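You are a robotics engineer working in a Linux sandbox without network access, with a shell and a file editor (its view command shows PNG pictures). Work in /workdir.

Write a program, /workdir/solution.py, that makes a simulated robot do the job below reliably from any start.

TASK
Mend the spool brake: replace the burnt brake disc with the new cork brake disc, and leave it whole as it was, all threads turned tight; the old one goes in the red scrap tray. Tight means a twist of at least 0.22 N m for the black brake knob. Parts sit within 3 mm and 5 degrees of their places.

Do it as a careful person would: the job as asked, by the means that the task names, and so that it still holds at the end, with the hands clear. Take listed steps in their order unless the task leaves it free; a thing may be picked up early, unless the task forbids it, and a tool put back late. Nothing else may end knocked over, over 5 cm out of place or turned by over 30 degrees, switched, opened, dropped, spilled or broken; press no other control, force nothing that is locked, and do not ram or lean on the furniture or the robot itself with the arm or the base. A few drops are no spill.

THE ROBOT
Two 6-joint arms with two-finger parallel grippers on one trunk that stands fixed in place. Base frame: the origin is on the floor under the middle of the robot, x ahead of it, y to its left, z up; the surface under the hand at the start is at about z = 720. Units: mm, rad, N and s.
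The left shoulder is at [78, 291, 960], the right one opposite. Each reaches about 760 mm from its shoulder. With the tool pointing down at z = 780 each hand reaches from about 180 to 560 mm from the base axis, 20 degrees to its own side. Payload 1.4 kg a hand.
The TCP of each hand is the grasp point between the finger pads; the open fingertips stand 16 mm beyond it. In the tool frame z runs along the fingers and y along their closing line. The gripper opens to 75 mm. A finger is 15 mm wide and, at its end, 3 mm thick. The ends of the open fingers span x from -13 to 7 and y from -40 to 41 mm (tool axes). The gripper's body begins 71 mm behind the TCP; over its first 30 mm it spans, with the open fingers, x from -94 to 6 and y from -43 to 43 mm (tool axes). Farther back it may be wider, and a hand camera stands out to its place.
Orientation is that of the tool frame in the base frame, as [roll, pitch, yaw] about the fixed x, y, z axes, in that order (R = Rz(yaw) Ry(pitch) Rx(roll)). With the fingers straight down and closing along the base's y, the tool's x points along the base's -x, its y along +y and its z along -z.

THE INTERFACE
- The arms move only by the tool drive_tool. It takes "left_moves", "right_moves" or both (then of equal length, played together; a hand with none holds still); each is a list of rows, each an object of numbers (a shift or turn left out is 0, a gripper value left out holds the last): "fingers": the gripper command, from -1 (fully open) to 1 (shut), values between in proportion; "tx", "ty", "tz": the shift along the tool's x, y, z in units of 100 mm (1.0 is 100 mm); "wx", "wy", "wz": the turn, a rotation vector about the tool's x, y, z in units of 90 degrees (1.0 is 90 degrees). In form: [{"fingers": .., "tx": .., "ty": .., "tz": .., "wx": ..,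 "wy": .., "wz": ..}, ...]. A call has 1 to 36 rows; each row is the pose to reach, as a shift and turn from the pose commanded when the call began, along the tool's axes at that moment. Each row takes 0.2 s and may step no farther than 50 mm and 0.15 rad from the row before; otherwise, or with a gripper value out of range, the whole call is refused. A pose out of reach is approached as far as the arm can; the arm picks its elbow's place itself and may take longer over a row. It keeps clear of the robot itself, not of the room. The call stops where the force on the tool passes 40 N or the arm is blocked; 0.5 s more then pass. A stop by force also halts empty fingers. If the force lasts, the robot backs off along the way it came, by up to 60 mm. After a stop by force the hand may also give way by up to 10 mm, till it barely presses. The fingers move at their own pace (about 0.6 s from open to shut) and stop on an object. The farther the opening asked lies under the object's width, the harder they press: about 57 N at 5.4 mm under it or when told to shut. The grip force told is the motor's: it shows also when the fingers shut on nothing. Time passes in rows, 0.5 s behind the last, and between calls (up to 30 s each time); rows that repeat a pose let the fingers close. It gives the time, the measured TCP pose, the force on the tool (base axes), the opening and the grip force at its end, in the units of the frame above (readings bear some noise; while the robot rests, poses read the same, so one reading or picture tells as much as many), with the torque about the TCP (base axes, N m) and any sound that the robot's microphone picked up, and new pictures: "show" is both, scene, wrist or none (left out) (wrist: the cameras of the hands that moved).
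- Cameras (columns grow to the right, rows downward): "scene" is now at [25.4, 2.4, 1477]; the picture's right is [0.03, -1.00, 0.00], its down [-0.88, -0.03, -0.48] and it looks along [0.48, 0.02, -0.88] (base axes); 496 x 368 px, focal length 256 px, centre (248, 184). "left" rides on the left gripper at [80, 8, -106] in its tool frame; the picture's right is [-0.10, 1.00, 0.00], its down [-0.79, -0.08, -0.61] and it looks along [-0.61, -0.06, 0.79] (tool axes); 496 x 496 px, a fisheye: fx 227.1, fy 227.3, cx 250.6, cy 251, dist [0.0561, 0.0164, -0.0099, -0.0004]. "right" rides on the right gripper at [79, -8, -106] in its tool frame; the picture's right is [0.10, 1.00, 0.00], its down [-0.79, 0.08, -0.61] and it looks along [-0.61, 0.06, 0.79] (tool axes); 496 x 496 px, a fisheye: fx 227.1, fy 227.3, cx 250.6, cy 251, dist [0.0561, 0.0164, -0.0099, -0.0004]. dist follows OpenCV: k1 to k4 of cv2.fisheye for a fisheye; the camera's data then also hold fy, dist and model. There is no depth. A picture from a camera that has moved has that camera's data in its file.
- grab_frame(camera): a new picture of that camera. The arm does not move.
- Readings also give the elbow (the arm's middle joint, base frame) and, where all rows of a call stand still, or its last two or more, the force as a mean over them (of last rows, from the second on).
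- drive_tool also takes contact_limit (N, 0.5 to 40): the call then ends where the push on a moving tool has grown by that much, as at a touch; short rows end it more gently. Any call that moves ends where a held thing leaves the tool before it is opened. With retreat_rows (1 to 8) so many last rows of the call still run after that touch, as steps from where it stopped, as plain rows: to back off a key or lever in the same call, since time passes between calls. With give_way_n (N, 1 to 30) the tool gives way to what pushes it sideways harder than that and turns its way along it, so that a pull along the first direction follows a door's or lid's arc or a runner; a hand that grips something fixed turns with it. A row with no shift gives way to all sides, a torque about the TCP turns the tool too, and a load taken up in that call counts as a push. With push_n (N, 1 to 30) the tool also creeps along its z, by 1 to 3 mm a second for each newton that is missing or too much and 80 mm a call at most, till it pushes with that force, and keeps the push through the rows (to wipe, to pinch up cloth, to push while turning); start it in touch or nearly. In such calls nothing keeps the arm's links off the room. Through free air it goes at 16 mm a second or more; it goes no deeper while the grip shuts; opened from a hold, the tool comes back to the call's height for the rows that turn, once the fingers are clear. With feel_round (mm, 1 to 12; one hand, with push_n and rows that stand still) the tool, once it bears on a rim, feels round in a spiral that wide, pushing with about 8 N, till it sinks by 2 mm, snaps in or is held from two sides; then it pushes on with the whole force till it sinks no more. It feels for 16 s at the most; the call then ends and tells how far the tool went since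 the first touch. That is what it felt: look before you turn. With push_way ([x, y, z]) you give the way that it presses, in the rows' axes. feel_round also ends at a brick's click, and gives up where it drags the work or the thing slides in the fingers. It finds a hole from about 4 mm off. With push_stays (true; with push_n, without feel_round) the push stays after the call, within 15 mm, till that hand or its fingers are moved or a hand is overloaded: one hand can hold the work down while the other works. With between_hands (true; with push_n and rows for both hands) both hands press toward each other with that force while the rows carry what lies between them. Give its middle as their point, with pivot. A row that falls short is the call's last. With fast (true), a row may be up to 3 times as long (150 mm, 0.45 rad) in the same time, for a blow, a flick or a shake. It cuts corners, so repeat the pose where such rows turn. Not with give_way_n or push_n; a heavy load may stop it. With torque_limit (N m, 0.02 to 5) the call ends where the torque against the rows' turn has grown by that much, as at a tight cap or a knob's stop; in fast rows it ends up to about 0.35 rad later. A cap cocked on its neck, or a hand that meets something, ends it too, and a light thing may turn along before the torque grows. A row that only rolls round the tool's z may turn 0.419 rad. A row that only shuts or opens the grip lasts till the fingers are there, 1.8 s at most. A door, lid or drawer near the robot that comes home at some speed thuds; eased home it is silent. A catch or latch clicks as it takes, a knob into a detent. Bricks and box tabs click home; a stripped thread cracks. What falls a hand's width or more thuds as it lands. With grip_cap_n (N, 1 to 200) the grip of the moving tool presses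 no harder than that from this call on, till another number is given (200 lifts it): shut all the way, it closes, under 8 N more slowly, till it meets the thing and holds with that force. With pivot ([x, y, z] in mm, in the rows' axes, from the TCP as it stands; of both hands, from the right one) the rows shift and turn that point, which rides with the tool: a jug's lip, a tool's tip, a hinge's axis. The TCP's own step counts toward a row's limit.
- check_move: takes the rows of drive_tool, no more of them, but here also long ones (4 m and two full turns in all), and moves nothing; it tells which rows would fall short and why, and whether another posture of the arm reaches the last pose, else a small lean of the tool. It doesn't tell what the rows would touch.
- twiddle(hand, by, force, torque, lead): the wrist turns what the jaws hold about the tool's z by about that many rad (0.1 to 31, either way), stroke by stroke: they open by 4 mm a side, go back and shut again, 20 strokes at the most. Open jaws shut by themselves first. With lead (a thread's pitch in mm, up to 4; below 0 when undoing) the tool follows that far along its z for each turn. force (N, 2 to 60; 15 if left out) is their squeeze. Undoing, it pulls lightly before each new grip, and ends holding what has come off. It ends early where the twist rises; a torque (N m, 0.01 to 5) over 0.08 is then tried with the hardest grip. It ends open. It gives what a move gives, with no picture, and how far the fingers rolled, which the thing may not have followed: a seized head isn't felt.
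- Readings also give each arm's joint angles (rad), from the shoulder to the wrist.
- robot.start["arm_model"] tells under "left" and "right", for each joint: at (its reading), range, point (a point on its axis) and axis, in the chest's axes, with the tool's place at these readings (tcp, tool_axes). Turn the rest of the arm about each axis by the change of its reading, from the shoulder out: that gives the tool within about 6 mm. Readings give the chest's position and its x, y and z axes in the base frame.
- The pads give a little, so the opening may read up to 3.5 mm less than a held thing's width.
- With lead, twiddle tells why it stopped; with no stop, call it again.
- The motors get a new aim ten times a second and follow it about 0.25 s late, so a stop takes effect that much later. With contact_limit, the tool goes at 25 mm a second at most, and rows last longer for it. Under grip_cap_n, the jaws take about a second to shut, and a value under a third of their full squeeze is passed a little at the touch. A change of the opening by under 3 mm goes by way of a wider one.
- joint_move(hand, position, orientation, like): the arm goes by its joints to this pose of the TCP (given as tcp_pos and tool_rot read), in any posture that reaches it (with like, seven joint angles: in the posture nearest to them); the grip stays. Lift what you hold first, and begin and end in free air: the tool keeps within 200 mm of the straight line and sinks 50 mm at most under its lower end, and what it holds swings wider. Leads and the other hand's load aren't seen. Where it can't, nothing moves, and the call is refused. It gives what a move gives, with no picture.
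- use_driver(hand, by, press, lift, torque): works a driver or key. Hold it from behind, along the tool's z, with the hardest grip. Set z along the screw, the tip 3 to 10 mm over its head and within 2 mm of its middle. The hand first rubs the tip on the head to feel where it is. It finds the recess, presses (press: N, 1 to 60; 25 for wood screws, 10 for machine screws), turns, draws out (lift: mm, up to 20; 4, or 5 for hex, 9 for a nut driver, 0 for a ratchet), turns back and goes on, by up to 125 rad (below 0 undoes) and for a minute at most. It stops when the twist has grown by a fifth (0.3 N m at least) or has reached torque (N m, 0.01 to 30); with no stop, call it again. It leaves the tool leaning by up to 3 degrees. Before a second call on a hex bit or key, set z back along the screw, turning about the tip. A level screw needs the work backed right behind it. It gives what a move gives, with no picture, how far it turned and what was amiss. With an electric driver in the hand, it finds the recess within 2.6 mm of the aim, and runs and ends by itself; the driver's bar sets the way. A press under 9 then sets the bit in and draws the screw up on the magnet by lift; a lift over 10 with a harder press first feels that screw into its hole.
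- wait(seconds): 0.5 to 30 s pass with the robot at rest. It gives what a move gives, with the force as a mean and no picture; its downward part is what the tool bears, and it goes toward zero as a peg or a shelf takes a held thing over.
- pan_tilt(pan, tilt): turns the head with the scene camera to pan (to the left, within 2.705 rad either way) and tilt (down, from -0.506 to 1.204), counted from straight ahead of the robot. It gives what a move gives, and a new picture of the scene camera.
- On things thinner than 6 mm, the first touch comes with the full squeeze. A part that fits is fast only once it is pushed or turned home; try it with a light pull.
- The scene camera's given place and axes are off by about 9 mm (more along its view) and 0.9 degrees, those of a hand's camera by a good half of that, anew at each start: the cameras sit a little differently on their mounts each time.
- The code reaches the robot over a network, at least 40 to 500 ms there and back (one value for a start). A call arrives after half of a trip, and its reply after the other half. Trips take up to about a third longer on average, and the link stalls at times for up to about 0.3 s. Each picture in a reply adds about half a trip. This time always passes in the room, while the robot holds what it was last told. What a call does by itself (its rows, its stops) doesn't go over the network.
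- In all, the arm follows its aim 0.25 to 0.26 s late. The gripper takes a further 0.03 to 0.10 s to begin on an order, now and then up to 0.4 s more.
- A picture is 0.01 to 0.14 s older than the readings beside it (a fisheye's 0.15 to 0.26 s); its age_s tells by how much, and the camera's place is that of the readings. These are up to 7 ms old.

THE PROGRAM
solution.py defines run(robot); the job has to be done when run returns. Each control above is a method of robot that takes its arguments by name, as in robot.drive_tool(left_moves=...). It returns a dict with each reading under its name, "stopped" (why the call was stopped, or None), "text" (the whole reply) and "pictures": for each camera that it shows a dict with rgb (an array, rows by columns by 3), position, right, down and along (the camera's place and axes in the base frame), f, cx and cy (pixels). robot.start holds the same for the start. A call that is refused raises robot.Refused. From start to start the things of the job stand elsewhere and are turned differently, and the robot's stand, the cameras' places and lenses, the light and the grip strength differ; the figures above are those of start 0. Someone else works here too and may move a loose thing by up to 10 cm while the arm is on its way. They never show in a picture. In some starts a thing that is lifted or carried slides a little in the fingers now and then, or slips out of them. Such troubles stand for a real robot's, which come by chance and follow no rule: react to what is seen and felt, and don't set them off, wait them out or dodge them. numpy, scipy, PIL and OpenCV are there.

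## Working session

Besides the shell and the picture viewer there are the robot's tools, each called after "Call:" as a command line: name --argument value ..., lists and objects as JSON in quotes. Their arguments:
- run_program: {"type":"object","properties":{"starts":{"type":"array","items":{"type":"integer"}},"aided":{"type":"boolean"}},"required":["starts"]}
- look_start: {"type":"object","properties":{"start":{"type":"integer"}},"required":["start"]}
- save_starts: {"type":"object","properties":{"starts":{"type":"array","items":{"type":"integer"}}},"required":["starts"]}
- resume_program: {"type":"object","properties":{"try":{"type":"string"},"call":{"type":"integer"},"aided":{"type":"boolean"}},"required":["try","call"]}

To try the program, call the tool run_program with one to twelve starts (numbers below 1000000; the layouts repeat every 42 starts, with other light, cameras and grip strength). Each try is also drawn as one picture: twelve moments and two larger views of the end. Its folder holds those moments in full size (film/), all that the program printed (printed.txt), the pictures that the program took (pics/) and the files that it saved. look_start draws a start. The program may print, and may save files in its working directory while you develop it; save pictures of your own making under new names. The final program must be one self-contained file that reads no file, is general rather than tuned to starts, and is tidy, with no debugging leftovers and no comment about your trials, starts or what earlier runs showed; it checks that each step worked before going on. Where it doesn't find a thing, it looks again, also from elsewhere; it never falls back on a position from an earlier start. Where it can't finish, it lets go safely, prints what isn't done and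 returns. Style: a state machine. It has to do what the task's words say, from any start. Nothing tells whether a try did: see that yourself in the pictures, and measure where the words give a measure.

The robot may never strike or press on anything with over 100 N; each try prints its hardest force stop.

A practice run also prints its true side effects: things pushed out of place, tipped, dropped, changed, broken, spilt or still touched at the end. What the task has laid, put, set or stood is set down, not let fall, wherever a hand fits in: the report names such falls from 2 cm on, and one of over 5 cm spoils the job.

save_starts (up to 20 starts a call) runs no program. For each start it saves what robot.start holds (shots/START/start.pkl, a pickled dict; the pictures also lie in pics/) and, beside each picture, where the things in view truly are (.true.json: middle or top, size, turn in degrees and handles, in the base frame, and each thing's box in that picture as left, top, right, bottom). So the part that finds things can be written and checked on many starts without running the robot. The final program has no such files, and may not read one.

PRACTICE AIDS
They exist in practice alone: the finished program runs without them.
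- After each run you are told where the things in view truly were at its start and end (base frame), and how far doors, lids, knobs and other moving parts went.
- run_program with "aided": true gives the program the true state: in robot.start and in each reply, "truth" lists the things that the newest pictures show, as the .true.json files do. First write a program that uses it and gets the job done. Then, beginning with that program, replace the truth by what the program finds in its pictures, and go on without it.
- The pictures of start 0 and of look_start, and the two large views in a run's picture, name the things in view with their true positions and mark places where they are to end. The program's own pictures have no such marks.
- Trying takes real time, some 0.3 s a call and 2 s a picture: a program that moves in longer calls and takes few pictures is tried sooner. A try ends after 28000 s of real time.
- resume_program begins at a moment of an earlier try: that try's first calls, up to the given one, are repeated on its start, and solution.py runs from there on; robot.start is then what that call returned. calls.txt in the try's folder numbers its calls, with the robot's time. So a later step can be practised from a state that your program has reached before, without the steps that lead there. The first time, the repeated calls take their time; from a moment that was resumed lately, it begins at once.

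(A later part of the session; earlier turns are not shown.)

```bash
cd /workdir; cat src/80_thread.py; cat dev/x_creep.py; wc -l src/*
```

```text
# ---------------------------------------------------------------- turning the knob

STROKE_OPENING = 60.0
GRIP_HEIGHT = 77.0          # the knob's underside over the table, halfway up its thread
STOP_TWIST, FULL_TWIST = 0.3, 0.5


class Strokes:
    """Commands that turn a hand about the spindle's true axis, learnt at three headings."""

    def __init__(self, handler, yaw, hold, height, observe, way):
        self.hand, self.stand, self.knob = handler.hand, handler.bench.stand, handler.bench.knob
        self.yaw, self.hold = yaw, hold
        self.start, self.end = -way * SWING, way * SWING
        angles, biases = [self.start, 0.0, self.end], []
        for angle in angles:
            hand = self.hand
            goal = hand.steer(self.true(angle, height))
            observe(hand.look(*line(hand.aim, goal, angle=0.25)))
            biases.append(np.r_[hand.command[:3, 3] - hand.frame[:3, 3],
                                turn_vector(hand.command[:3, :3] @ hand.frame[:3, :3].T)])
        self.bias = np.polyfit(angles, biases, 2)

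    @property
    def angle(self):
        """How far the hand stands from the middle of its stroke."""
        return angle_about(UP, self.command(0.0, 0.0)[:3, 1], self.hand.command[:3, 1])

    def true(self, angle, height):
        return grasp(raised(self.stand.frame, height), self.yaw + angle, self.hold)

    def command(self, angle, height):
        true, bias = self.true(angle, height), angle ** np.array([2, 1, 0]) @ self.bias
        return pose(true[:3, 3] + bias[:3], turn(bias[3:]) @ true[:3, :3])

    def sweep(self, start, end, height, pace=0.135):
        angles = np.linspace(start, end, int(abs(end - start) / pace) + 2)[1:]
        return [(self.command(angle, height), None) for angle in angles]

    def stroke(self, height, pace=0.135):
        return self.sweep(self.start, self.end, height, pace)

    def run(self, steps, **options):
        stopped = self.hand.run(steps, **options)
        if stopped:
            raise Trouble(stopped)

    def regrip(self, height):
        """Opens, goes back to the stroke's start and shuts again."""
        here, there = self.command(self.angle, height), self.command(self.start, height)
        self.run([(here, None), (here, STROKE_OPENING)] + self.sweep(self.angle, self.start, height)
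                 + [(there, None), (there, self.knob.squeeze)])

    def lifts(self, steps, height):
        """Plays the steps, then pulls lightly; tells whether the knob follows upward."""
        before = self.hand.reading[2, 3]
        self.run(steps + [(self.command(self.end, height + 12), None)] * 2)
        if self.hand.reading[2, 3] - before < 3:
            return False
        self.run([(self.command(self.end, height + 22), None)] * 2)
        return self.hand.reading[2, 3] - before > 9


class Threader(Handler):
    """Turns the knob off and on, in strokes of a quarter turn."""

    def take_knob(self, base, way):
        """Sets the open fingers round the knob on its thread, ready to turn it one way."""
        knob = self.bench.knob
        route = self.approach(knob, base)
        self.straddle(knob, route, GRIP_HEIGHT - knob.seat)
        return Strokes(self, route.take.yaw, route.hold, GRIP_HEIGHT, self.sight_stand, way)

    def unscrew(self):
        """Turns till the knob comes off, and keeps it in the hand."""
        strokes, knob = self.take_knob(None, 1), self.bench.knob
        hand = self.hand
        for _ in range(40):
            strokes.regrip(GRIP_HEIGHT)
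            self.check_grip(knob)
            level = hand.frame[2, 3]
            if strokes.lifts(strokes.stroke(GRIP_HEIGHT), GRIP_HEIGHT):
                under = TABLE + SPINDLE_TOP + hand.frame[2, 3] - level
                frame = hand.frame @ strokes.hold
                knob.put(hand, raised(frame, under - frame[2, 3]))
                self.sight_load(hand.look())
                return
        raise Trouble("the knob does not come off")

    def find_hole(self):
        """Presses the held knob on the spindle's tip."""
        hand = self.hand
        hand.go(raised(hand.aim, -14), step=4)

    def start_thread(self, knob, yaw):
        """Turns the held knob onto the thread by half a turn, and lets it go there."""
        hand, bench = self.hand, self.bench
        strokes = Strokes(self, yaw, knob.local, SPINDLE_TOP + 14, self.sight_both, -1)
        for attempt in range(4):
            strokes.run(strokes.sweep(strokes.end, strokes.start, SPINDLE_TOP + 16))
            self.line_up(knob, yaw + strokes.start, SPINDLE_TOP + 4, 1.3)
            self.find_hole()
            strokes.hold = knob.local
            steps = strokes.stroke(SPINDLE_TOP - 9, 0.135 if attempt == 0 else 0.07)
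            sway = min(attempt, 2) * 1.2 * DEG
            tip = hand.as_read(raised(bench.stand.frame, SPINDLE_TOP))[:3, 3]
            strokes.run([(swung(frame, tip, sway * heading(0.7 * index)), None)
                         for index, (frame, _) in enumerate(steps[:-1])] + steps[-1:])
            self.check_grip(knob)
            if not strokes.lifts([], SPINDLE_TOP):
                break
        else:
            raise Trouble("the thread does not take")
        strokes.regrip(SPINDLE_TOP - 1)
        self.check_grip(knob)
        if strokes.lifts(strokes.stroke(SPINDLE_TOP - 4), SPINDLE_TOP):
            raise Trouble("the thread does not hold")
        strokes.run([(strokes.command(strokes.end, SPINDLE_TOP - 1), None)] * 2)
        self.sight_stand(self.let_go(knob, bench.stand, bench.seat(knob)))

    def wrenches(self):
        """Turns on in small steps; tells whether the knob then resists with the full twist."""
        hand = self.hand
        for _ in range(9):
            hand.go(swung(hand.aim, self.bench.stand.frame[:3, 3], -0.04 * UP))
            if (hand.tilt @ hand.moment)[2] >= FULL_TWIST:
                return True
        return False

    def tighten(self):
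        """Turns the knob home, lets go and looks whether it sits down on the bush."""
        bench, knob = self.bench, self.bench.knob
        strokes = self.take_knob(bench.stand, -1)
        for _ in range(40):
            strokes.regrip(GRIP_HEIGHT)
            self.check_grip(knob)
            stopped = self.hand.run(strokes.stroke(GRIP_HEIGHT), torque_limit=STOP_TWIST)
            if stopped and self.wrenches():
                break
        else:
            raise Trouble("the knob does not come tight")
        view = self.let_go(knob, bench.stand, bench.seat(knob))
        self.sight_stand(view)
        return self.is_seated(knob, view)


_regrip = Strokes.regrip
def regrip(self, height):
    _regrip(self, height)
    h = self.hand; F = h.force; w = h.width; lag = h.command[:3, 3] - h.reading[:3, 3]
    h.robot.grab_frame(camera=h.side); s = TRUTH['orange spindle stand']
    note('  regrip w', w, 'F', F, 'lag', lag, 'stand', s['centre'], s['yaw'], trs(self.knob))
Strokes.regrip = regrip
_lifts = Strokes.lifts
def lifts(self, steps, height):
    r = _lifts(self, steps, height); h = self.hand
    note('     end w', h.width, 'F', h.force, 'lag', h.command[:3, 3] - h.reading[:3, 3], 'M', h.moment * 100); return r
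Strokes.lifts = lifts
def park_bush(self): self.tight = True; self.next_state = lambda: None
Job.park_bush = park_bush
   10 src/00_head.py
  140 src/10_geometry.py
  231 src/20_view.py
   80 src/30_stand.py
  209 src/40_parts.py
  183 src/45_table.py
  167 src/50_hand.py
   86 src/60_plan.py
  415 src/70_handling.py
  146 src/80_thread.py
  186 src/90_job.py
 1853 total
```

```bash
cd /workdir; cat src/00_head.py src/50_hand.py src/60_plan.py src/90_job.py
```

```text
"""Mends the spool brake: the burnt disc goes to the scrap tray, the cork disc onto the spindle.

The head's camera charts the table once. From then on a hand steers by its own camera: the
stand's plate tells where the hand truly is, and each part is found by fitting its outline.
The job is a state machine (class Job) that picks the next state from what is known of the
parts, so that a part that slips or is moved is looked for and fetched again.

Lengths are in mm, angles in rad; a pose is a 4 x 4 matrix in the base frame.
"""



# ---------------------------------------------------------------- an arm with its hand

OPEN = 75.0


class Hand:
    """Its poses are true ones: the readings, corrected by what its camera last saw."""

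    def __init__(self, robot, side):
        self.robot, self.side = robot, side
        start = robot.start
        chest = pose(start["chest position"],
                     Rotation.from_matrix(np.array(start["chest axes"]).T).as_matrix())
        self.arm = Kinematics(start["arm_model"][side], chest)
        self.take(start)
        self.command = self.reading
        self.offset, self.tilt, self.corrected = np.zeros(3), np.eye(3), False
        self.open_views = [View(start["pictures"][side])]
        self.mount = inverse(self.reading) @ self.open_views[0].frame
        self.told_mount, self.calibrated = self.mount, False

    def take(self, reply):
        self.reply = reply
        axes = Rotation.from_euler("xyz", reply[self.side + "_tool_rot"]).as_matrix()
        self.reading = pose(reply[self.side + "_tcp_pos"], axes)
        self.width = reply[self.side + "_width"]
        self.moment = np.array(reply[self.side + "_moment"])

    def as_true(self, frame):
        return pose(frame[:3, 3] + self.offset, self.tilt @ frame[:3, :3])

    def as_read(self, frame):
        return pose(frame[:3, 3] - self.offset, self.tilt.T @ frame[:3, :3])

    @property
    def frame(self):
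        return self.as_true(self.reading)

    @property
    def aim(self):
        return self.as_true(self.command)

    @property
    def lag(self):
        """The shift and turn by which it falls short of its aim."""
        return ((self.aim[:3, 3] - self.frame[:3, 3]).clip(-14, 14),
                turn_vector(self.aim[:3, :3] @ self.frame[:3, :3].T).clip(-0.1, 0.1))

    def correct(self, camera):
        """Takes in the camera's true pose."""
        true = camera @ inverse(self.mount)
        self.offset = true[:3, 3] - self.reading[:3, 3]
        self.tilt = true[:3, :3] @ self.reading[:3, :3].T
        self.corrected = True

    def bearing(self, frame):
        return self.arm.bearing(frame[:3, 3])

    def platform_depth(self, frame):
        """How far the hand would have to rise to be clear of the robot's own platform."""
        points = carry(self.as_read(frame), hand_points(OPEN))
        over = (points[:, 0] < PLATFORM_FRONT) & (np.abs(points[:, 1]) < PLATFORM_SIDE)
        return np.max(PLATFORM_TOP - points[over, 2], initial=-np.inf)

    def drawn_out(self, frame, part):
        """The pose shifted forward till the held part is no longer under the platform's edge."""
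        x, y, _ = (self.as_read(frame) @ part.local)[:3, 3]
        under = PLATFORM_FRONT + part.radius - x if abs(y) < PLATFORM_SIDE + part.radius else 0
        return shifted(frame, [max(under, 0), 0, 0])

    def is_blind(self, frame, point):
        """Whether the platform would hide a point from its camera."""
        camera, point = (self.as_read(frame) @ self.mount)[:3, 3], point - self.offset
        share = max(camera[2] - PLATFORM_TOP, 0) / max(camera[2] - point[2], 1)
        return camera[0] + share * (point[0] - camera[0]) < PLATFORM_FRONT

    def strain(self, frame):
        """The cost of having little reach to spare, there and well above; infinite with none."""
        if self.platform_depth(frame) <= 0 and self.arm.reaches(self.as_read(frame)):
            higher = raised(frame, max(30, TABLE + 140 - frame[2, 3]))
            outward = heading(self.bearing(frame))
            for spare, cost in ((28, 0.0), (16, 3.0), (5, 12.0)):
                if self.arm.reaches(self.as_read(shifted(higher, spare * outward))):
                    return cost
        return np.inf

    def eased(self, frame):
        """The pose, leant as little as it takes to bring it within reach."""
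        across = np.cross(heading(self.bearing(frame)), UP)
        for lean in sorted(range(-40, 41, 2), key=abs):
            leant = swung(frame, frame[:3, 3], lean * DEG * across)
            if self.arm.reaches(self.as_read(leant)):
                return leant
        return frame

    def distance(self, point):
        return np.linalg.norm(point[:2] - self.arm.points[0, :2])

    def high_pose(self, bearing, radius, height=990.0, lean=0.2):
        """A pose well over the table, in a direction from the shoulder."""
        point = np.r_[self.arm.points[0, :2], height] + radius * heading(bearing)
        return self.as_true(pose(point, tool_axes(bearing, lean)))

    def porch(self, frame):
        """The pose by which it comes from its rest to a place over the table, and goes back."""
        return self.high_pose(self.bearing(frame), np.clip(self.distance(frame[:3, 3]), 270, 340))

    def rest_pose(self):
        return self.high_pose(0.8 if self.side == "left" else -0.8, 275)

    def lookout(self, point):
        """A pose from which its camera overlooks a place."""
        radius = np.clip(self.distance(point) + 20, 270, 400)
        return self.high_pose(np.clip(self.arm.bearing(point), -1.2, 1.2), radius, 900.0, 0.0)

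    def steer(self, target, lag=None):
        """The aim that makes up for the soft arm's lag, by default its present one."""
        shift, sag = self.lag if lag is None else lag
        return pose(target[:3, 3] + shift, turn(sag) @ target[:3, :3])

    def run(self, steps, **options):
        """Plays (pose as read, opening or None) pairs; tells why it stopped, if it did."""
        for first in range(0, len(steps), 36):
            batch, rows = steps[first:first + 36], []
            for frame, opening in batch:
                step = inverse(self.command) @ frame
                values = np.r_[step[:3, 3] / 100, turn_vector(step[:3, :3]) / (90 * DEG)]
                rows.append(dict(zip(("tx", "ty", "tz", "wx", "wy", "wz"), values.tolist())))
                if opening is not None:
                    rows[-1]["fingers"] = float(1 - 2 * opening / OPEN)
            try:
                self.take(self.robot.drive_tool(**{self.side + "_moves": rows}, **options))
            except self.robot.Refused as refusal:
                raise Trouble(f"a move was refused: {refusal}") from refusal
            self.command = batch[-1][0]
            if self.reply["stopped"] or "out of reach" in self.reply["text"]:
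                self.command = self.reading
                return self.reply["stopped"] or "the arm fell short"
        return None

    def go(self, *stations, step=35.0, opening=None, **options):
        """Moves in straight lines and comes to rest."""
        way = [self.aim]
        for last, station in zip([self.aim, *stations], stations):
            for frame in line(last, station, step) + [station]:
                way += line(way[-1], self.eased(frame), 48.0, 0.14)
        steps = [(self.as_read(frame), opening) for frame in way[1:] + way[-1:]]
        stopped = self.run(steps, **options)
        if stopped:
            raise Trouble(stopped)

    def view(self):
        picture = self.reply["pictures"][self.side]
        if not self.calibrated and self.width > OPEN - 1:
            self.open_views.append(View(picture))
            mount, share = fit_mount(self.open_views[-3:], self.told_mount, OPEN)
            if share > 0.5:
                self.mount, self.calibrated = mount, share > 0.75
        view = View(picture, self.frame @ self.mount)
        hide_fingers(view, self.mount, self.width)
        return view

    def look(self, *stations, **options):
        self.go(*stations, show="wrist", **options)
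        return self.view()


# ---------------------------------------------------------------- choosing hands and postures

LEANS = np.array([-32, -26, -20, -14, -8, 0, 7, 13, 19, 25, 30, 35]) * DEG
VEERS = np.array([0, -12, 12, -25, 25, -40, 40, -55, 55, -70, 70]) * DEG
EASY_LEAN = 11 * DEG
MOST_COST = 115             # a dearer way would have the hand strike something
SWING = 45 * DEG            # the hand turns the knob from this far on one side to the other

Posture = namedtuple("Posture", "cost frame yaw")
Route = namedtuple("Route", "cost hand hold take give")


def cheapest(options):
    return min((option for option in options if option is not None and option.cost < MOST_COST),
               key=lambda option: option.cost, default=None)


class Planner:
    """Weighs the ways of handling one part: the hand should lean little and touch nothing."""

    def __init__(self, bench, part):
        self.bench, self.part = bench, part
        self.heights = bench.heights(part)
        self.points = hand_points(OPEN)

    def intrusion(self, frame):
        """The cost of what the hand would touch or come close to."""
        depths = self.bench.depths(self.heights, carry(frame, self.points))
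        tips = 3 * (depths - max(3 - self.part.low, 0))
        return 0.5 * np.maximum(np.where(self.points[:, 2] > 0, tips, depths + 8), 0).sum()

    def posture(self, hand, hold, places):
        """The best of these (cost, pose) places and a heading there, or None."""
        options = []
        for cost, frame in places:
            swing = SWING if self.part is self.bench.knob and self.bench.on_axis(frame) else 0.0
            for veer in VEERS:
                yaw = hand.bearing(frame) + veer
                grasps = [grasp(frame, yaw + side, hold) for side in {-swing, 0.0, swing}]
                rim = frame[:3, 3] - [self.part.radius, 0, 0]
                price = (cost + 0.1 * abs(veer) / DEG + max(map(self.intrusion, grasps))
                         + 15 * hand.is_blind(grasp(frame, yaw, hold), rim))
                options.append((Posture(price, frame, yaw), grasps))
        best = None
        for posture, grasps in sorted(options, key=lambda option: option[0].cost):
            if best and posture.cost >= best.cost:
                break
            strain = max(map(hand.strain, grasps))
            best = cheapest([best, posture._replace(cost=posture.cost + strain)])
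        return best

    def route(self, hands, source, places):
        """The best way to take the part and set it down at one of the places, or None."""
        best, least = None, min((cost for cost, _ in places), default=0)
        for lean in sorted(LEANS, key=lambda lean: abs(lean - EASY_LEAN)):
            hold = self.part.hold(lean)
            cost = 0.35 * abs(lean - EASY_LEAN) / DEG + 4 * (lean > 32 * DEG)
            for hand in hands:
                take = self.posture(hand, hold, [(cost, source)])
                if take is None or best and take.cost + least >= best.cost:
                    continue
                give = self.posture(hand, hold, places)
                if give is not None:
                    best = cheapest([best, Route(take.cost + give.cost, hand, hold, take, give)])
        return best

    def relays(self, hands, places):
        """Spots on the table from which the part can be taken on to one of the places."""
        onward = [(cost, frame, self.route(hands, frame, places))
                  for cost, frame in self.bench.spots(self.part)]
        return [(cost + route.cost, frame) for cost, frame, route in onward if route]

    def safe_level(self, hand, start, goal, hold):
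        """The lowest height at which the hand, with what it holds, can pass between two poses."""
        points = self.points
        if hold is not None:
            rims = self.part.rims()[0][::4]
            points = np.vstack([points, carry(hold, rims), carry(hold, rims / 2), hold[:3, 3]])

        def level(frame):
            depth = self.bench.depths(self.heights, carry(frame, points)).max()
            return frame[2, 3] + max(depth + 18, hand.platform_depth(frame) + 10)

        return max(map(level, [start] + line(start, goal, 10.0, 0.06)))


# ---------------------------------------------------------------- the job, as a state machine

HEAD_POSES = [(0.0, 1.08), (0.0, 0.95), (0.2, 1.15), (-0.2, 1.15)]
MOST_VISITS = 10


class Job(Threader):
    """Each state is a method; what is known of the parts decides which comes next."""

    def __init__(self, robot):
        super().__init__(robot)
        self.surveyed = self.tight = False
        self.trouble = None
        self.visits = Counter()

    def next_state(self):
        bench = self.bench
        if self.trouble is not None:
            return self.recover
        if not self.surveyed:
            return self.survey
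        if self.astray:
            return self.search_stand
        if self.load is None and any(part.missing for part in bench.parts):
            return self.search_part
        if bench.burnt.base is not bench.tray:
            if bench.knob.base is bench.stand:
                return self.unscrew_knob
            if not bench.is_parked(bench.knob):
                return self.park_knob
            if not bench.is_parked(bench.bush):
                return self.park_bush
            if not bench.is_parked(bench.hub):
                return self.park_hub
            return self.scrap_burnt_disc
        if bench.cork.base is not bench.stand:
            return self.fit_cork_disc
        if bench.hub.base is not bench.stand:
            return self.fit_hub
        if bench.bush.base is not bench.stand:
            return self.fit_bush
        if bench.knob.base is not bench.stand:
            return self.fit_knob
        if not self.tight:
            return self.tighten_knob
        return None if self.hand is None else self.rest

    def work(self):
        """Goes from state to state till the job is done or one of them has failed too often."""
        last = None
        while (state := self.next_state()) is not None:
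            self.visits[state.__name__] += 1
            if self.visits[state.__name__] > MOST_VISITS * (4 if state == self.recover else 1):
                self.give_up(last)
                return
            try:
                state()
            except Trouble as trouble:
                self.trouble = last = trouble

    # ------------------------------------------------------------ finding things

    def survey(self):
        bench = self.bench
        for hand in self.hands:
            hand.go(hand.rest_pose(), step=45)
        pan, tilt = HEAD_POSES[(self.visits["survey"] - 1) % len(HEAD_POSES)]
        bench.survey(View(self.robot.pan_tilt(pan=pan, tilt=tilt)["pictures"]["scene"]))
        for part in (bench.burnt, bench.hub, bench.bush, bench.knob):
            part.put(bench.stand, bench.seat(part))
        bench.cork.put(None, bench.board.frame)
        bench.cork.lose()
        self.surveyed = True

    def locate(self, part, view, middle):
        """Whether a view shows the missing part, on the spindle or near a point."""
        bench = self.bench
        squares = [(np.r_[middle[:2], TABLE + height], 190) for height in (4, 20)]
        if np.linalg.norm(bench.stand.frame[:2, 3] - middle[:2]) < 120 and self.finds_stand(view):
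            if self.is_on_stand(part, view):
                part.put(bench.stand, bench.seat(part))
                return True
            squares += [(bench.stand.frame[:3, 3] + height * UP, 30) for height in (40, 60, 80)]
        for square in squares:
            frame = self.spot_part(view, part, *square)
            if frame is not None:
                inside = part is bench.burnt and bench.tray.beyond(frame[:3, 3]) < -20
                part.put(bench.tray if inside else None, frame)
                return True
        return False

    def search_stand(self):
        self.seek(self.bench.stand, self.finds_stand)
        self.astray = False

    def search_part(self):
        part = next(part for part in self.bench.parts if part.missing)
        last, *ring = around(part.frame[:3, 3])
        for point in [last, self.bench.stand.frame[:3, 3]] + ring:
            hand = min(self.hands, key=lambda one: one.distance(point) - 120 * (one is self.hand))
            self.employ(hand)
            if self.locate(part, self.travel(hand, hand.lookout(point), opening=OPEN), point):
                return
        raise Trouble(f"the {part.name} is not to be found")

    # ------------------------------------------------------------ the steps of the repair

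    def unscrew_knob(self):
        self.unscrew()

    def park_knob(self):
        self.bring(self.bench.knob, None)

    def park_bush(self):
        self.bring(self.bench.bush, None)

    def park_hub(self):
        self.bring(self.bench.hub, None)

    def scrap_burnt_disc(self):
        self.bring(self.bench.burnt, self.bench.tray)

    def fit_cork_disc(self):
        self.bring(self.bench.cork, self.bench.stand)

    def fit_hub(self):
        self.bring(self.bench.hub, self.bench.stand)

    def fit_bush(self):
        self.bring(self.bench.bush, self.bench.stand)

    def fit_knob(self):
        self.bring(self.bench.knob, self.bench.stand, self.start_thread)

    def tighten_knob(self):
        self.tight = self.tighten()

    # ------------------------------------------------------------ when a step fails

    def comes_free(self):
        """Pulls lightly upward; tells whether the hand rises, and slackens if not."""
        hand, before = self.hand, self.hand.frame[2, 3]
        while hand.frame[2, 3] < before + 10:
            if hand.aim[2, 3] > hand.frame[2, 3] + 18:
                hand.go(hand.frame, step=8)
                return False
            hand.go(raised(hand.aim, 8), step=8)
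        return True

    def recover(self):
        """Lets go of what is not properly held, and draws the hand back."""
        hand, part = self.hand, self.load
        self.trouble = None
        if hand is None:
            return
        if part is not None:
            if self.grips(part) and self.comes_free():
                return
            part.lose()
        hand.go(opening=OPEN)
        hand.go(raised(hand.aim, np.clip(TABLE + 140 - hand.aim[2, 3], 0, 100)), step=15)

    def give_up(self, trouble):
        """Sets down what is held, takes the hand away and tells what is left to do."""
        bench = self.bench
        for _ in range(4):
            try:
                self.recover()
                if self.load is not None:
                    self.bring(self.load, None)
                self.rest()
                break
            except Trouble:
                continue
        steps = [("scrapping the burnt disc", bench.burnt.base is bench.tray)]
        steps += [(f"fitting the {part.name}", steps[0][1] and part.base is bench.stand)
                  for part in (bench.cork, bench.hub, bench.bush, bench.knob)]
        steps.append(("tightening the knob", self.tight))
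        undone = ", ".join(name for name, done in steps if not done)
        print(f"Gave up ({trouble}). Not done: {undone or 'taking the hand away'}")


def run(robot):
    Job(robot).work()
```

```bash
cd /workdir; cat src/70_handling.py
```

```text
# ---------------------------------------------------------------- handling the parts

# How far a part's pose may be off, along and about its own axes.
LYING = [5, 5, 5, 0.03, 0.03]
SPOTTED = [8, 8, 10, 0.05, 0.05]
SEATED = [0.3, 0.3, 5, 0.005, 0.005]
HELD = [4, 1, 4, 0.04, 0.06]
SLID = [9, 1, 9, 0.06, 0.25]

LANDING_STEP = 4.0          # short, as the hard fingertips may reach the table before the part


def around(point):
    """A point, and a ring of points about it."""
    return [point] + [point + 160 * heading(angle) for angle in np.arange(6) * 60 * DEG]


class Handler:
    """Picks parts up and sets them down, with one hand at work and the other at rest."""

    def __init__(self, robot):
        self.robot, self.bench = robot, Bench()
        self.hands = [Hand(robot, "left"), Hand(robot, "right")]
        self.hand = None
        self.awkward = False    # the part is held so that it cannot be fitted
        self.astray = False     # the stand did not show where it should

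    @property
    def load(self):
        return next((part for part in self.bench.parts if part.base in self.hands), None)

    # ------------------------------------------------------------ moving

    def rest(self):
        """Takes the working hand out of the way."""
        hand = self.hand
        if hand is not None:
            porch = hand.porch(hand.aim)
            level = Planner(self.bench, None).safe_level(hand, hand.aim, porch, None)
            clear = raised(hand.aim, np.clip(level - hand.aim[2, 3], 0, 90))
            hand.go(clear, porch, hand.rest_pose(), step=45, opening=OPEN)
        self.hand = None

    def employ(self, hand):
        """Makes this the working hand; the first time, it takes its bearings from the stand."""
        if hand is not self.hand and not hand.corrected:
            point = self.bench.stand.frame[:3, 3]
            if hand.distance(point) < 640:
                self.finds_stand(self.travel(hand, hand.lookout(point), opening=OPEN))

    def travel(self, hand, goal, **options):
        """Takes the hand over everything in its way, as low as it can, and returns its view."""
        start, stations = hand.aim, []
        if hand is not self.hand:
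            self.rest()
            start = hand.porch(goal)
            stations, self.hand = [start], hand
        load = self.load
        level = Planner(self.bench, load).safe_level(hand, start, goal, load and load.local)
        stations += [raised(frame, level - frame[2, 3]) for frame in (start, goal)
                     if level > frame[2, 3]]
        return hand.look(*stations, goal, **options)

    def home_in(self, target, observe, within, tries):
        """Steers the hand by sight to where target() wants it; returns the shift still missing.

        It always arrives from above, as the joints' friction then holds it back by the same."""
        hand = self.hand
        for _ in range(tries):
            goal = hand.steer(target())
            above = [raised(goal, 12)] if hand.aim[2, 3] < goal[2, 3] + 7 else []
            observe(hand.look(*above, goal, step=8))
            miss, angle = target()[:3, 3] - hand.frame[:3, 3], gap(hand.frame, target())[1]
            if np.linalg.norm(miss * [1, 1, 0.7]) < within and angle < within * DEG:
                break
        return miss

    # ------------------------------------------------------------ seeing

    def finds_stand(self, view):
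        """Corrects the hand's pose by the stand or, where that has been moved, the stand's."""
        hand, stand = self.hand, self.bench.stand
        seen = fit_stand(view, stand.frame)
        if seen is None:
            rough = stand.find(view, stand.frame[:3, 3], 140)
            seen = None if rough is None else fit_stand(view, rough)
        if seen is None:
            return False
        seen = min((seen @ pose(axes=turn(k * 90 * DEG * UP)) for k in range(4)),
                   key=lambda each: gap(view.frame @ each, stand.frame)[1])
        found = levelled(view.frame @ seen, TABLE)
        distance, angle = gap(found, stand.frame)
        if distance > (18 if hand.corrected else 60) or angle > (6 if hand.corrected else 10) * DEG:
            stand.frame = found
        view.frame = stand.frame @ inverse(seen)
        hand.correct(view.frame)
        for other in self.hands:
            if not other.corrected:
                other.offset = hand.offset * [1, 1, 0]
        return True

    def sight_stand(self, view):
        self.astray = not self.finds_stand(view)
        if self.astray:
            self.awkward = self.load is not None
            raise Trouble("the stand is not in sight")

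    def finds_tray(self, view):
        """Brings up to date where the tray stands, if the view shows its outline."""
        tray = self.bench.tray
        guesses, rough = [tray.frame], tray.find(view, tray.frame[:3, 3], 130, tray.height - 4)
        if rough is not None:
            guesses += [pose(rough[:3, 3], tray.frame[:3, :3]), rough]
        fits = [fit_slab(view, guess, (tray.half, tray.height, 2.0), view.redless(), 5)
                for guess in guesses]
        for seen, support in sorted(fits, key=lambda fit: -fit[1].sum()):
            if support.sum() >= 24 and tray.fills(view, view.frame @ seen):
                tray.frame = levelled(view.frame @ seen, TABLE)
                return True
        return False

    def seek(self, slab, finds):
        """Looks for the stand or the tray from one place after another."""
        for point in around(slab.frame[:3, 3]):
            view = self.travel(self.hand, self.hand.lookout(point))
            if self.load is not None:
                self.sight_load(view)
            if finds(view):
                return
        raise Trouble(f"the {slab.name} is not to be found")

    def spot_part(self, view, part, middle, half):
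        """The part's pose where a view shows it within a square, or None."""
        fits = [fit_part(view, part, pose(point), SPOTTED)
                for point in part_candidates(view, part, middle, half)]
        fits = [fit for fit in fits if self.bench.may_lie(part, fit[0][:3, 3])]
        frame, quality = max(fits, key=lambda fit: fit[1], default=(None, 0))
        return frame if quality > 0.7 else None

    def sight_part(self, part, view):
        """Brings up to date where a part lies as seen from the working hand."""
        if part.base is self.bench.stand:
            self.sight_stand(view)
            return
        frame, quality = fit_part(view, part, part.frame, LYING)
        if quality < 0.7:
            spotted = self.spot_part(view, part, part.frame[:3, 3], 130)
            if spotted is not None or quality < 0.35 or gap(frame, part.frame)[0] > 4:
                frame = spotted
        if frame is None:
            part.lose()
            raise Trouble(f"the {part.name} is not where it was")
        part.put(None, frame)

    def sight_load(self, view):
        """Checks that the hand still holds its part, and sees how that sits in the fingers now.

        Edges behind the part can pass for its rim, so a move has to fit better than none.
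        Against the tray, the rim of a red part does not show at all."""
        part, hand, enough = self.load, self.hand, 0.65
        self.check_grip(part)
        if part.colour is is_red:
            self.bench.tray.hide(view)
        fits = [fit_part(view, part, part.frame, HELD, reaches) for reaches in (CLOSE, NEAR)]
        frame, quality = max(fits, key=lambda fit: fit[1] - 0.02 * gap(fit[0], part.frame)[0])
        for drop in np.arange(0, part.height - part.low + 4, 10):
            if quality < (enough if drop else 0.8):
                guess = raised(part.frame, -drop)
                slid, better = fit_part(view, part, guess, SLID, FAR)
                if better > max(quality + 0.1, 0.55):
                    frame, quality, enough = slid, better, 0.55
        if quality > enough:
            part.put(hand, frame)
            self.awkward |= not part.is_well_held()
        part.hide(view)
        return quality > 0.45

    def sight_both(self, view):
        """Sees the held part and the stand, and checks that the hold will do for fitting it."""
        if not self.sight_load(view) or self.awkward:
            self.awkward = True
            raise Trouble(f"the {self.load.name} does not sit well in the fingers")
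        self.sight_stand(view)

    def grips(self, part):
        return part.squeeze + 3 < self.hand.width < part.width + 5

    def check_grip(self, part):
        if not self.grips(part):
            raise Trouble(f"the {part.name} is not between the fingers")

    def is_seated(self, part, view, slack=0.0):
        """Whether a view shows the part on the spindle, on its seat or within a slack over it."""
        seat = raised(self.bench.seat(part), slack / 2)
        frame, quality = fit_part(view, part, seat, SEATED)
        return quality > 0.55 and gap(frame, seat)[0] < 3.5 + slack / 2

    def is_on_stand(self, part, view):
        return self.is_seated(part, view, THREAD_LENGTH if part is self.bench.knob else 0.0)

    def check_on_top(self, part, view):
        """Checks that a part shows on the stand; if not, what belongs over it is in doubt."""
        if not self.is_on_stand(part, view):
            for doubted in self.bench.parts[:self.bench.parts.index(part)] or [part]:
                doubted.lose()
            raise Trouble(f"the {part.name} does not show on the stand")

    # ------------------------------------------------------------ taking

    def places(self, part, base):
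        """Where a part may be set down on the stand, in the tray or (None) on the table."""
        bench = self.bench
        if base is bench.stand:
            return [(0.0, bench.seat(part))]
        if base is bench.tray:
            return [(0.15 * np.hypot(x, y), base.frame @ pose([x, y, base.face]))
                    for x in (0, -12, 12) for y in (0, -25, 25)]
        kept = []
        if bench.hub.base is bench.stand and bench.cork.base is None:
            route = self.plan(bench.cork, bench.stand, self.hands)
            if route and not bench.on_axis(route.give.frame):
                kept.append((bench.cork, route.give.frame))
            if part is not bench.hub:
                spots = bench.spots(bench.hub, kept)
                route = Planner(bench, bench.hub).route(self.hands, bench.hub.frame, spots)
                kept += [(bench.hub, route.give.frame)] if route else []
        return bench.spots(part, kept)

    def plan(self, part, base, hands):
        """The best route to one of the part's places or, failing that, to a spot on the way."""
        planner, places = Planner(self.bench, part), self.places(part, base)
        route = planner.route(hands, part.frame, places)
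        if route is None and base is not None:
            route = planner.route(hands, part.frame, planner.relays(self.hands, places))
        return route

    def hover(self, part, route):
        """The pose from which the hand looks at a part before it takes it."""
        top = part.frame[2, 3] + part.height
        if self.bench.on_axis(part.frame):
            top = max(top, TABLE + SPINDLE_TOP)
        return raised(grasp(part.frame, route.take.yaw, route.hold),
                      top + 28 - part.frame[2, 3] - part.low)

    def approach(self, part, base):
        """Brings an open hand over the part, in a posture that will also do for setting it down.

        Each view places the part a little differently, so in the end any workable one is kept."""
        route, fitted = self.plan(part, base, self.hands), part.base is self.bench.stand
        for attempt in range(5):
            if route is None:
                raise Trouble(f"no hand can take the {part.name} there")
            hand = route.hand
            if not fitted:
                self.employ(hand)
            view = self.travel(hand, self.hover(part, route), opening=OPEN)
            self.sight_part(part, view)
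            if attempt < 2 or hand.strain(grasp(part.frame, route.take.yaw, route.hold)) == np.inf:
                route = self.plan(part, base, [hand]) or self.plan(part, base, self.hands)
            if route is not None and route.hand is hand:
                distance, angle = gap(hand.frame, self.hover(part, route))
                if distance < 22 and angle < 15 * DEG:
                    if fitted:
                        self.check_on_top(part, view)
                    return route
        raise Trouble(f"the hand does not get over the {part.name}")

    def straddle(self, part, route, rise=0.0):
        """Lowers the open fingers round the part."""
        def target(height):
            return lambda: raised(grasp(part.frame, route.take.yaw, route.hold), rise + height)

        def observe(view):
            self.sight_part(part, view)

        miss = self.home_in(target(part.height - part.low + 8 - rise), observe, 4, 3)
        if np.linalg.norm(miss) < 6:
            miss = self.home_in(target(0), observe, 2.0, 4)
        if np.linalg.norm(miss[:2]) > 3.5 or not -5.5 < miss[2] < 3:
            raise Trouble(f"the fingers do not get round the {part.name}")

    def fetch(self, part, base):
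        """Picks the part up and lifts it clear."""
        route = self.approach(part, base)
        hand, threaded = self.hand, self.bench.on_axis(part.frame)
        propped = threaded or self.bench.board.beyond(part.frame[:3, 3]) < 0
        self.straddle(part, route, 0.0 if propped else max(-part.low, 0))
        lift = TABLE + SPINDLE_TOP + 20 - part.frame[2, 3] if threaded else 30
        hand.go(opening=part.squeeze)
        self.check_grip(part)
        between = carry(inverse(hand.frame), part.frame[:3, 3]) * [1, 0, 1]
        part.put(hand, hand.frame @ pose(between, route.hold[:3, :3]))
        self.awkward = False
        goal = raised(hand.aim, max(lift, 30) + 4)
        self.sight_load(hand.look(goal, hand.drawn_out(goal, part), step=8))
        if goal[2, 3] - hand.frame[2, 3] > 20:
            raise Trouble(f"the {part.name} does not come up")

    # ------------------------------------------------------------ setting down

    def bring(self, part, base, fit=None):
        """Takes a part to the stand, the tray or (None) the table, or one leg of the way.

        One that is held awkwardly goes by way of the table, where it is taken anew."""
        if self.load is not part:
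            self.fetch(part, base)
        planner, places = Planner(self.bench, part), self.places(part, base)
        give = planner.posture(self.hand, part.local, places)
        if base is not None and (give is None or base is self.bench.stand and self.awkward):
            base = None
            give = planner.posture(self.hand, part.local, planner.relays(self.hands, places))
        if give is None:
            raise Trouble(f"there is no place for the {part.name}")
        if base is self.bench.stand:
            over = self.on_spindle(part, give.yaw, SPINDLE_TOP + 20)
            self.sight_both(self.travel(self.hand, over))
            if gap(over, self.on_spindle(part, give.yaw, SPINDLE_TOP + 20))[0] < 30:
                (fit or self.slide_on)(part, give.yaw)
        else:
            self.set_down(part, base, give)

    def let_go(self, part, base, frame):
        """Opens the fingers, draws them off upward and returns the view from there."""
        hand = self.hand
        hand.go(raised(hand.aim, max(hand.frame[2, 3] - hand.aim[2, 3], 0)))
        hand.go(opening=min(part.width + 20, OPEN))
        part.put(base, frame)
        top = TABLE + SPINDLE_TOP if self.bench.on_axis(frame) else frame[2, 3]
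        rise = max(top - frame[2, 3] - 16, part.height) - part.low + 28
        return hand.look(raised(hand.aim, rise), step=12)

    def carry_over(self, part, give):
        """Brings the held part over a place and returns the view from there."""
        view = self.travel(self.hand, raised(grasp(give.frame, give.yaw, part.local), 45))
        self.sight_load(view)
        return view

    def set_down(self, part, base, give):
        """Sets the held part down in the tray or (None) on the table, and looks where it lies."""
        hand, bench = self.hand, self.bench
        view = self.carry_over(part, give)
        if base is bench.tray:
            if not self.finds_tray(view):
                self.seek(base, self.finds_tray)
            give = Planner(bench, part).posture(hand, part.local, self.places(part, base))
            if give is None:
                raise Trouble("the hand does not reach into the scrap tray")
            self.carry_over(part, give)
        elif not bench.is_free(view, give.frame[:3, 3], part):
            raise Trouble(f"the place for the {part.name} is taken")
        landed = grasp(give.frame, give.yaw, part.local)
        under = min(carry(landed, hand_points(hand.width))[:, 2].min() - give.frame[2, 3], 0)
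        low = hand.steer(raised(landed, -under - 9))
        hand.go(raised(low, hand.aim[2, 3] - low[2, 3]), low, step=LANDING_STEP)
        self.check_grip(part)
        view = self.let_go(part, None, pose(part.frame[:3, 3] + under * UP))
        self.sight_part(part, view)
        if base is bench.tray:
            part.hide(view)
            self.finds_tray(view)
            if base.beyond(part.frame[:3, 3]) < -20:
                part.put(base, part.frame)

    def on_spindle(self, part, yaw, height):
        """The hand's pose with the held part on the spindle's axis, at a height over the table."""
        return grasp(raised(self.bench.stand.frame, height), yaw, part.local)

    def line_up(self, part, yaw, height, within):
        miss = self.home_in(lambda: self.on_spindle(part, yaw, height), self.sight_both, within, 4)
        if np.linalg.norm(miss[:2]) > 3:
            raise Trouble(f"the {part.name} does not line up with the spindle")

    def lower(self, part, yaw):
        """Slides the held part down the spindle, step by step.

        At the shoulder under the thread and wherever it sticks, it is wiggled with a light push."""
        hand, sticking, lag = self.hand, 0, self.hand.lag
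        for _ in range(16):
            height = part.frame[2, 3] - TABLE
            if height - part.seat < (6 if sticking > 1 else 2.5):
                return
            if sticking > 4:
                break
            effort = sticking + (-4 < height - SHOULDER <= 10)
            floor = SHOULDER + 4 if height - SHOULDER > 10 else part.seat - 4
            depth = max(height - (8 + 3 * effort if effort else 20), floor - 2 * sticking)
            goal = hand.steer(self.on_spindle(part, yaw, depth), lag)
            wiggle = [swung(shifted(goal, min(2 + 2.5 * effort, 12) * heading(angle)),
                            part.frame[:3, 3], 0.1 * np.sin(angle) * UP)
                      for angle in np.arange(6 if effort else 0) * 60 * DEG]
            view = hand.look(*wiggle, goal, step=8)
            if sticking:
                self.sight_load(view)
            else:
                self.check_grip(part)
                part.hide(view)
            self.finds_stand(view)
            progress = (height + TABLE - part.frame[2, 3]) / (height - depth)
            sticking = sticking + 1 if progress < 0.45 else 0
            if progress > 0.8:
                lag = hand.lag
        raise Trouble(f"the {part.name} does not slide down the spindle")

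    def slide_on(self, part, yaw):
        """Lowers the held part along the spindle and leaves it on its seat."""
        bench = self.bench
        self.line_up(part, yaw, SPINDLE_TOP + 10, 2.0)
        self.lower(part, yaw)
        view = self.let_go(part, bench.stand, bench.seat(part))
        self.sight_stand(view)
        if not self.is_seated(part, view):
            part.lose()
            raise Trouble(f"the {part.name} is not on its seat")
```

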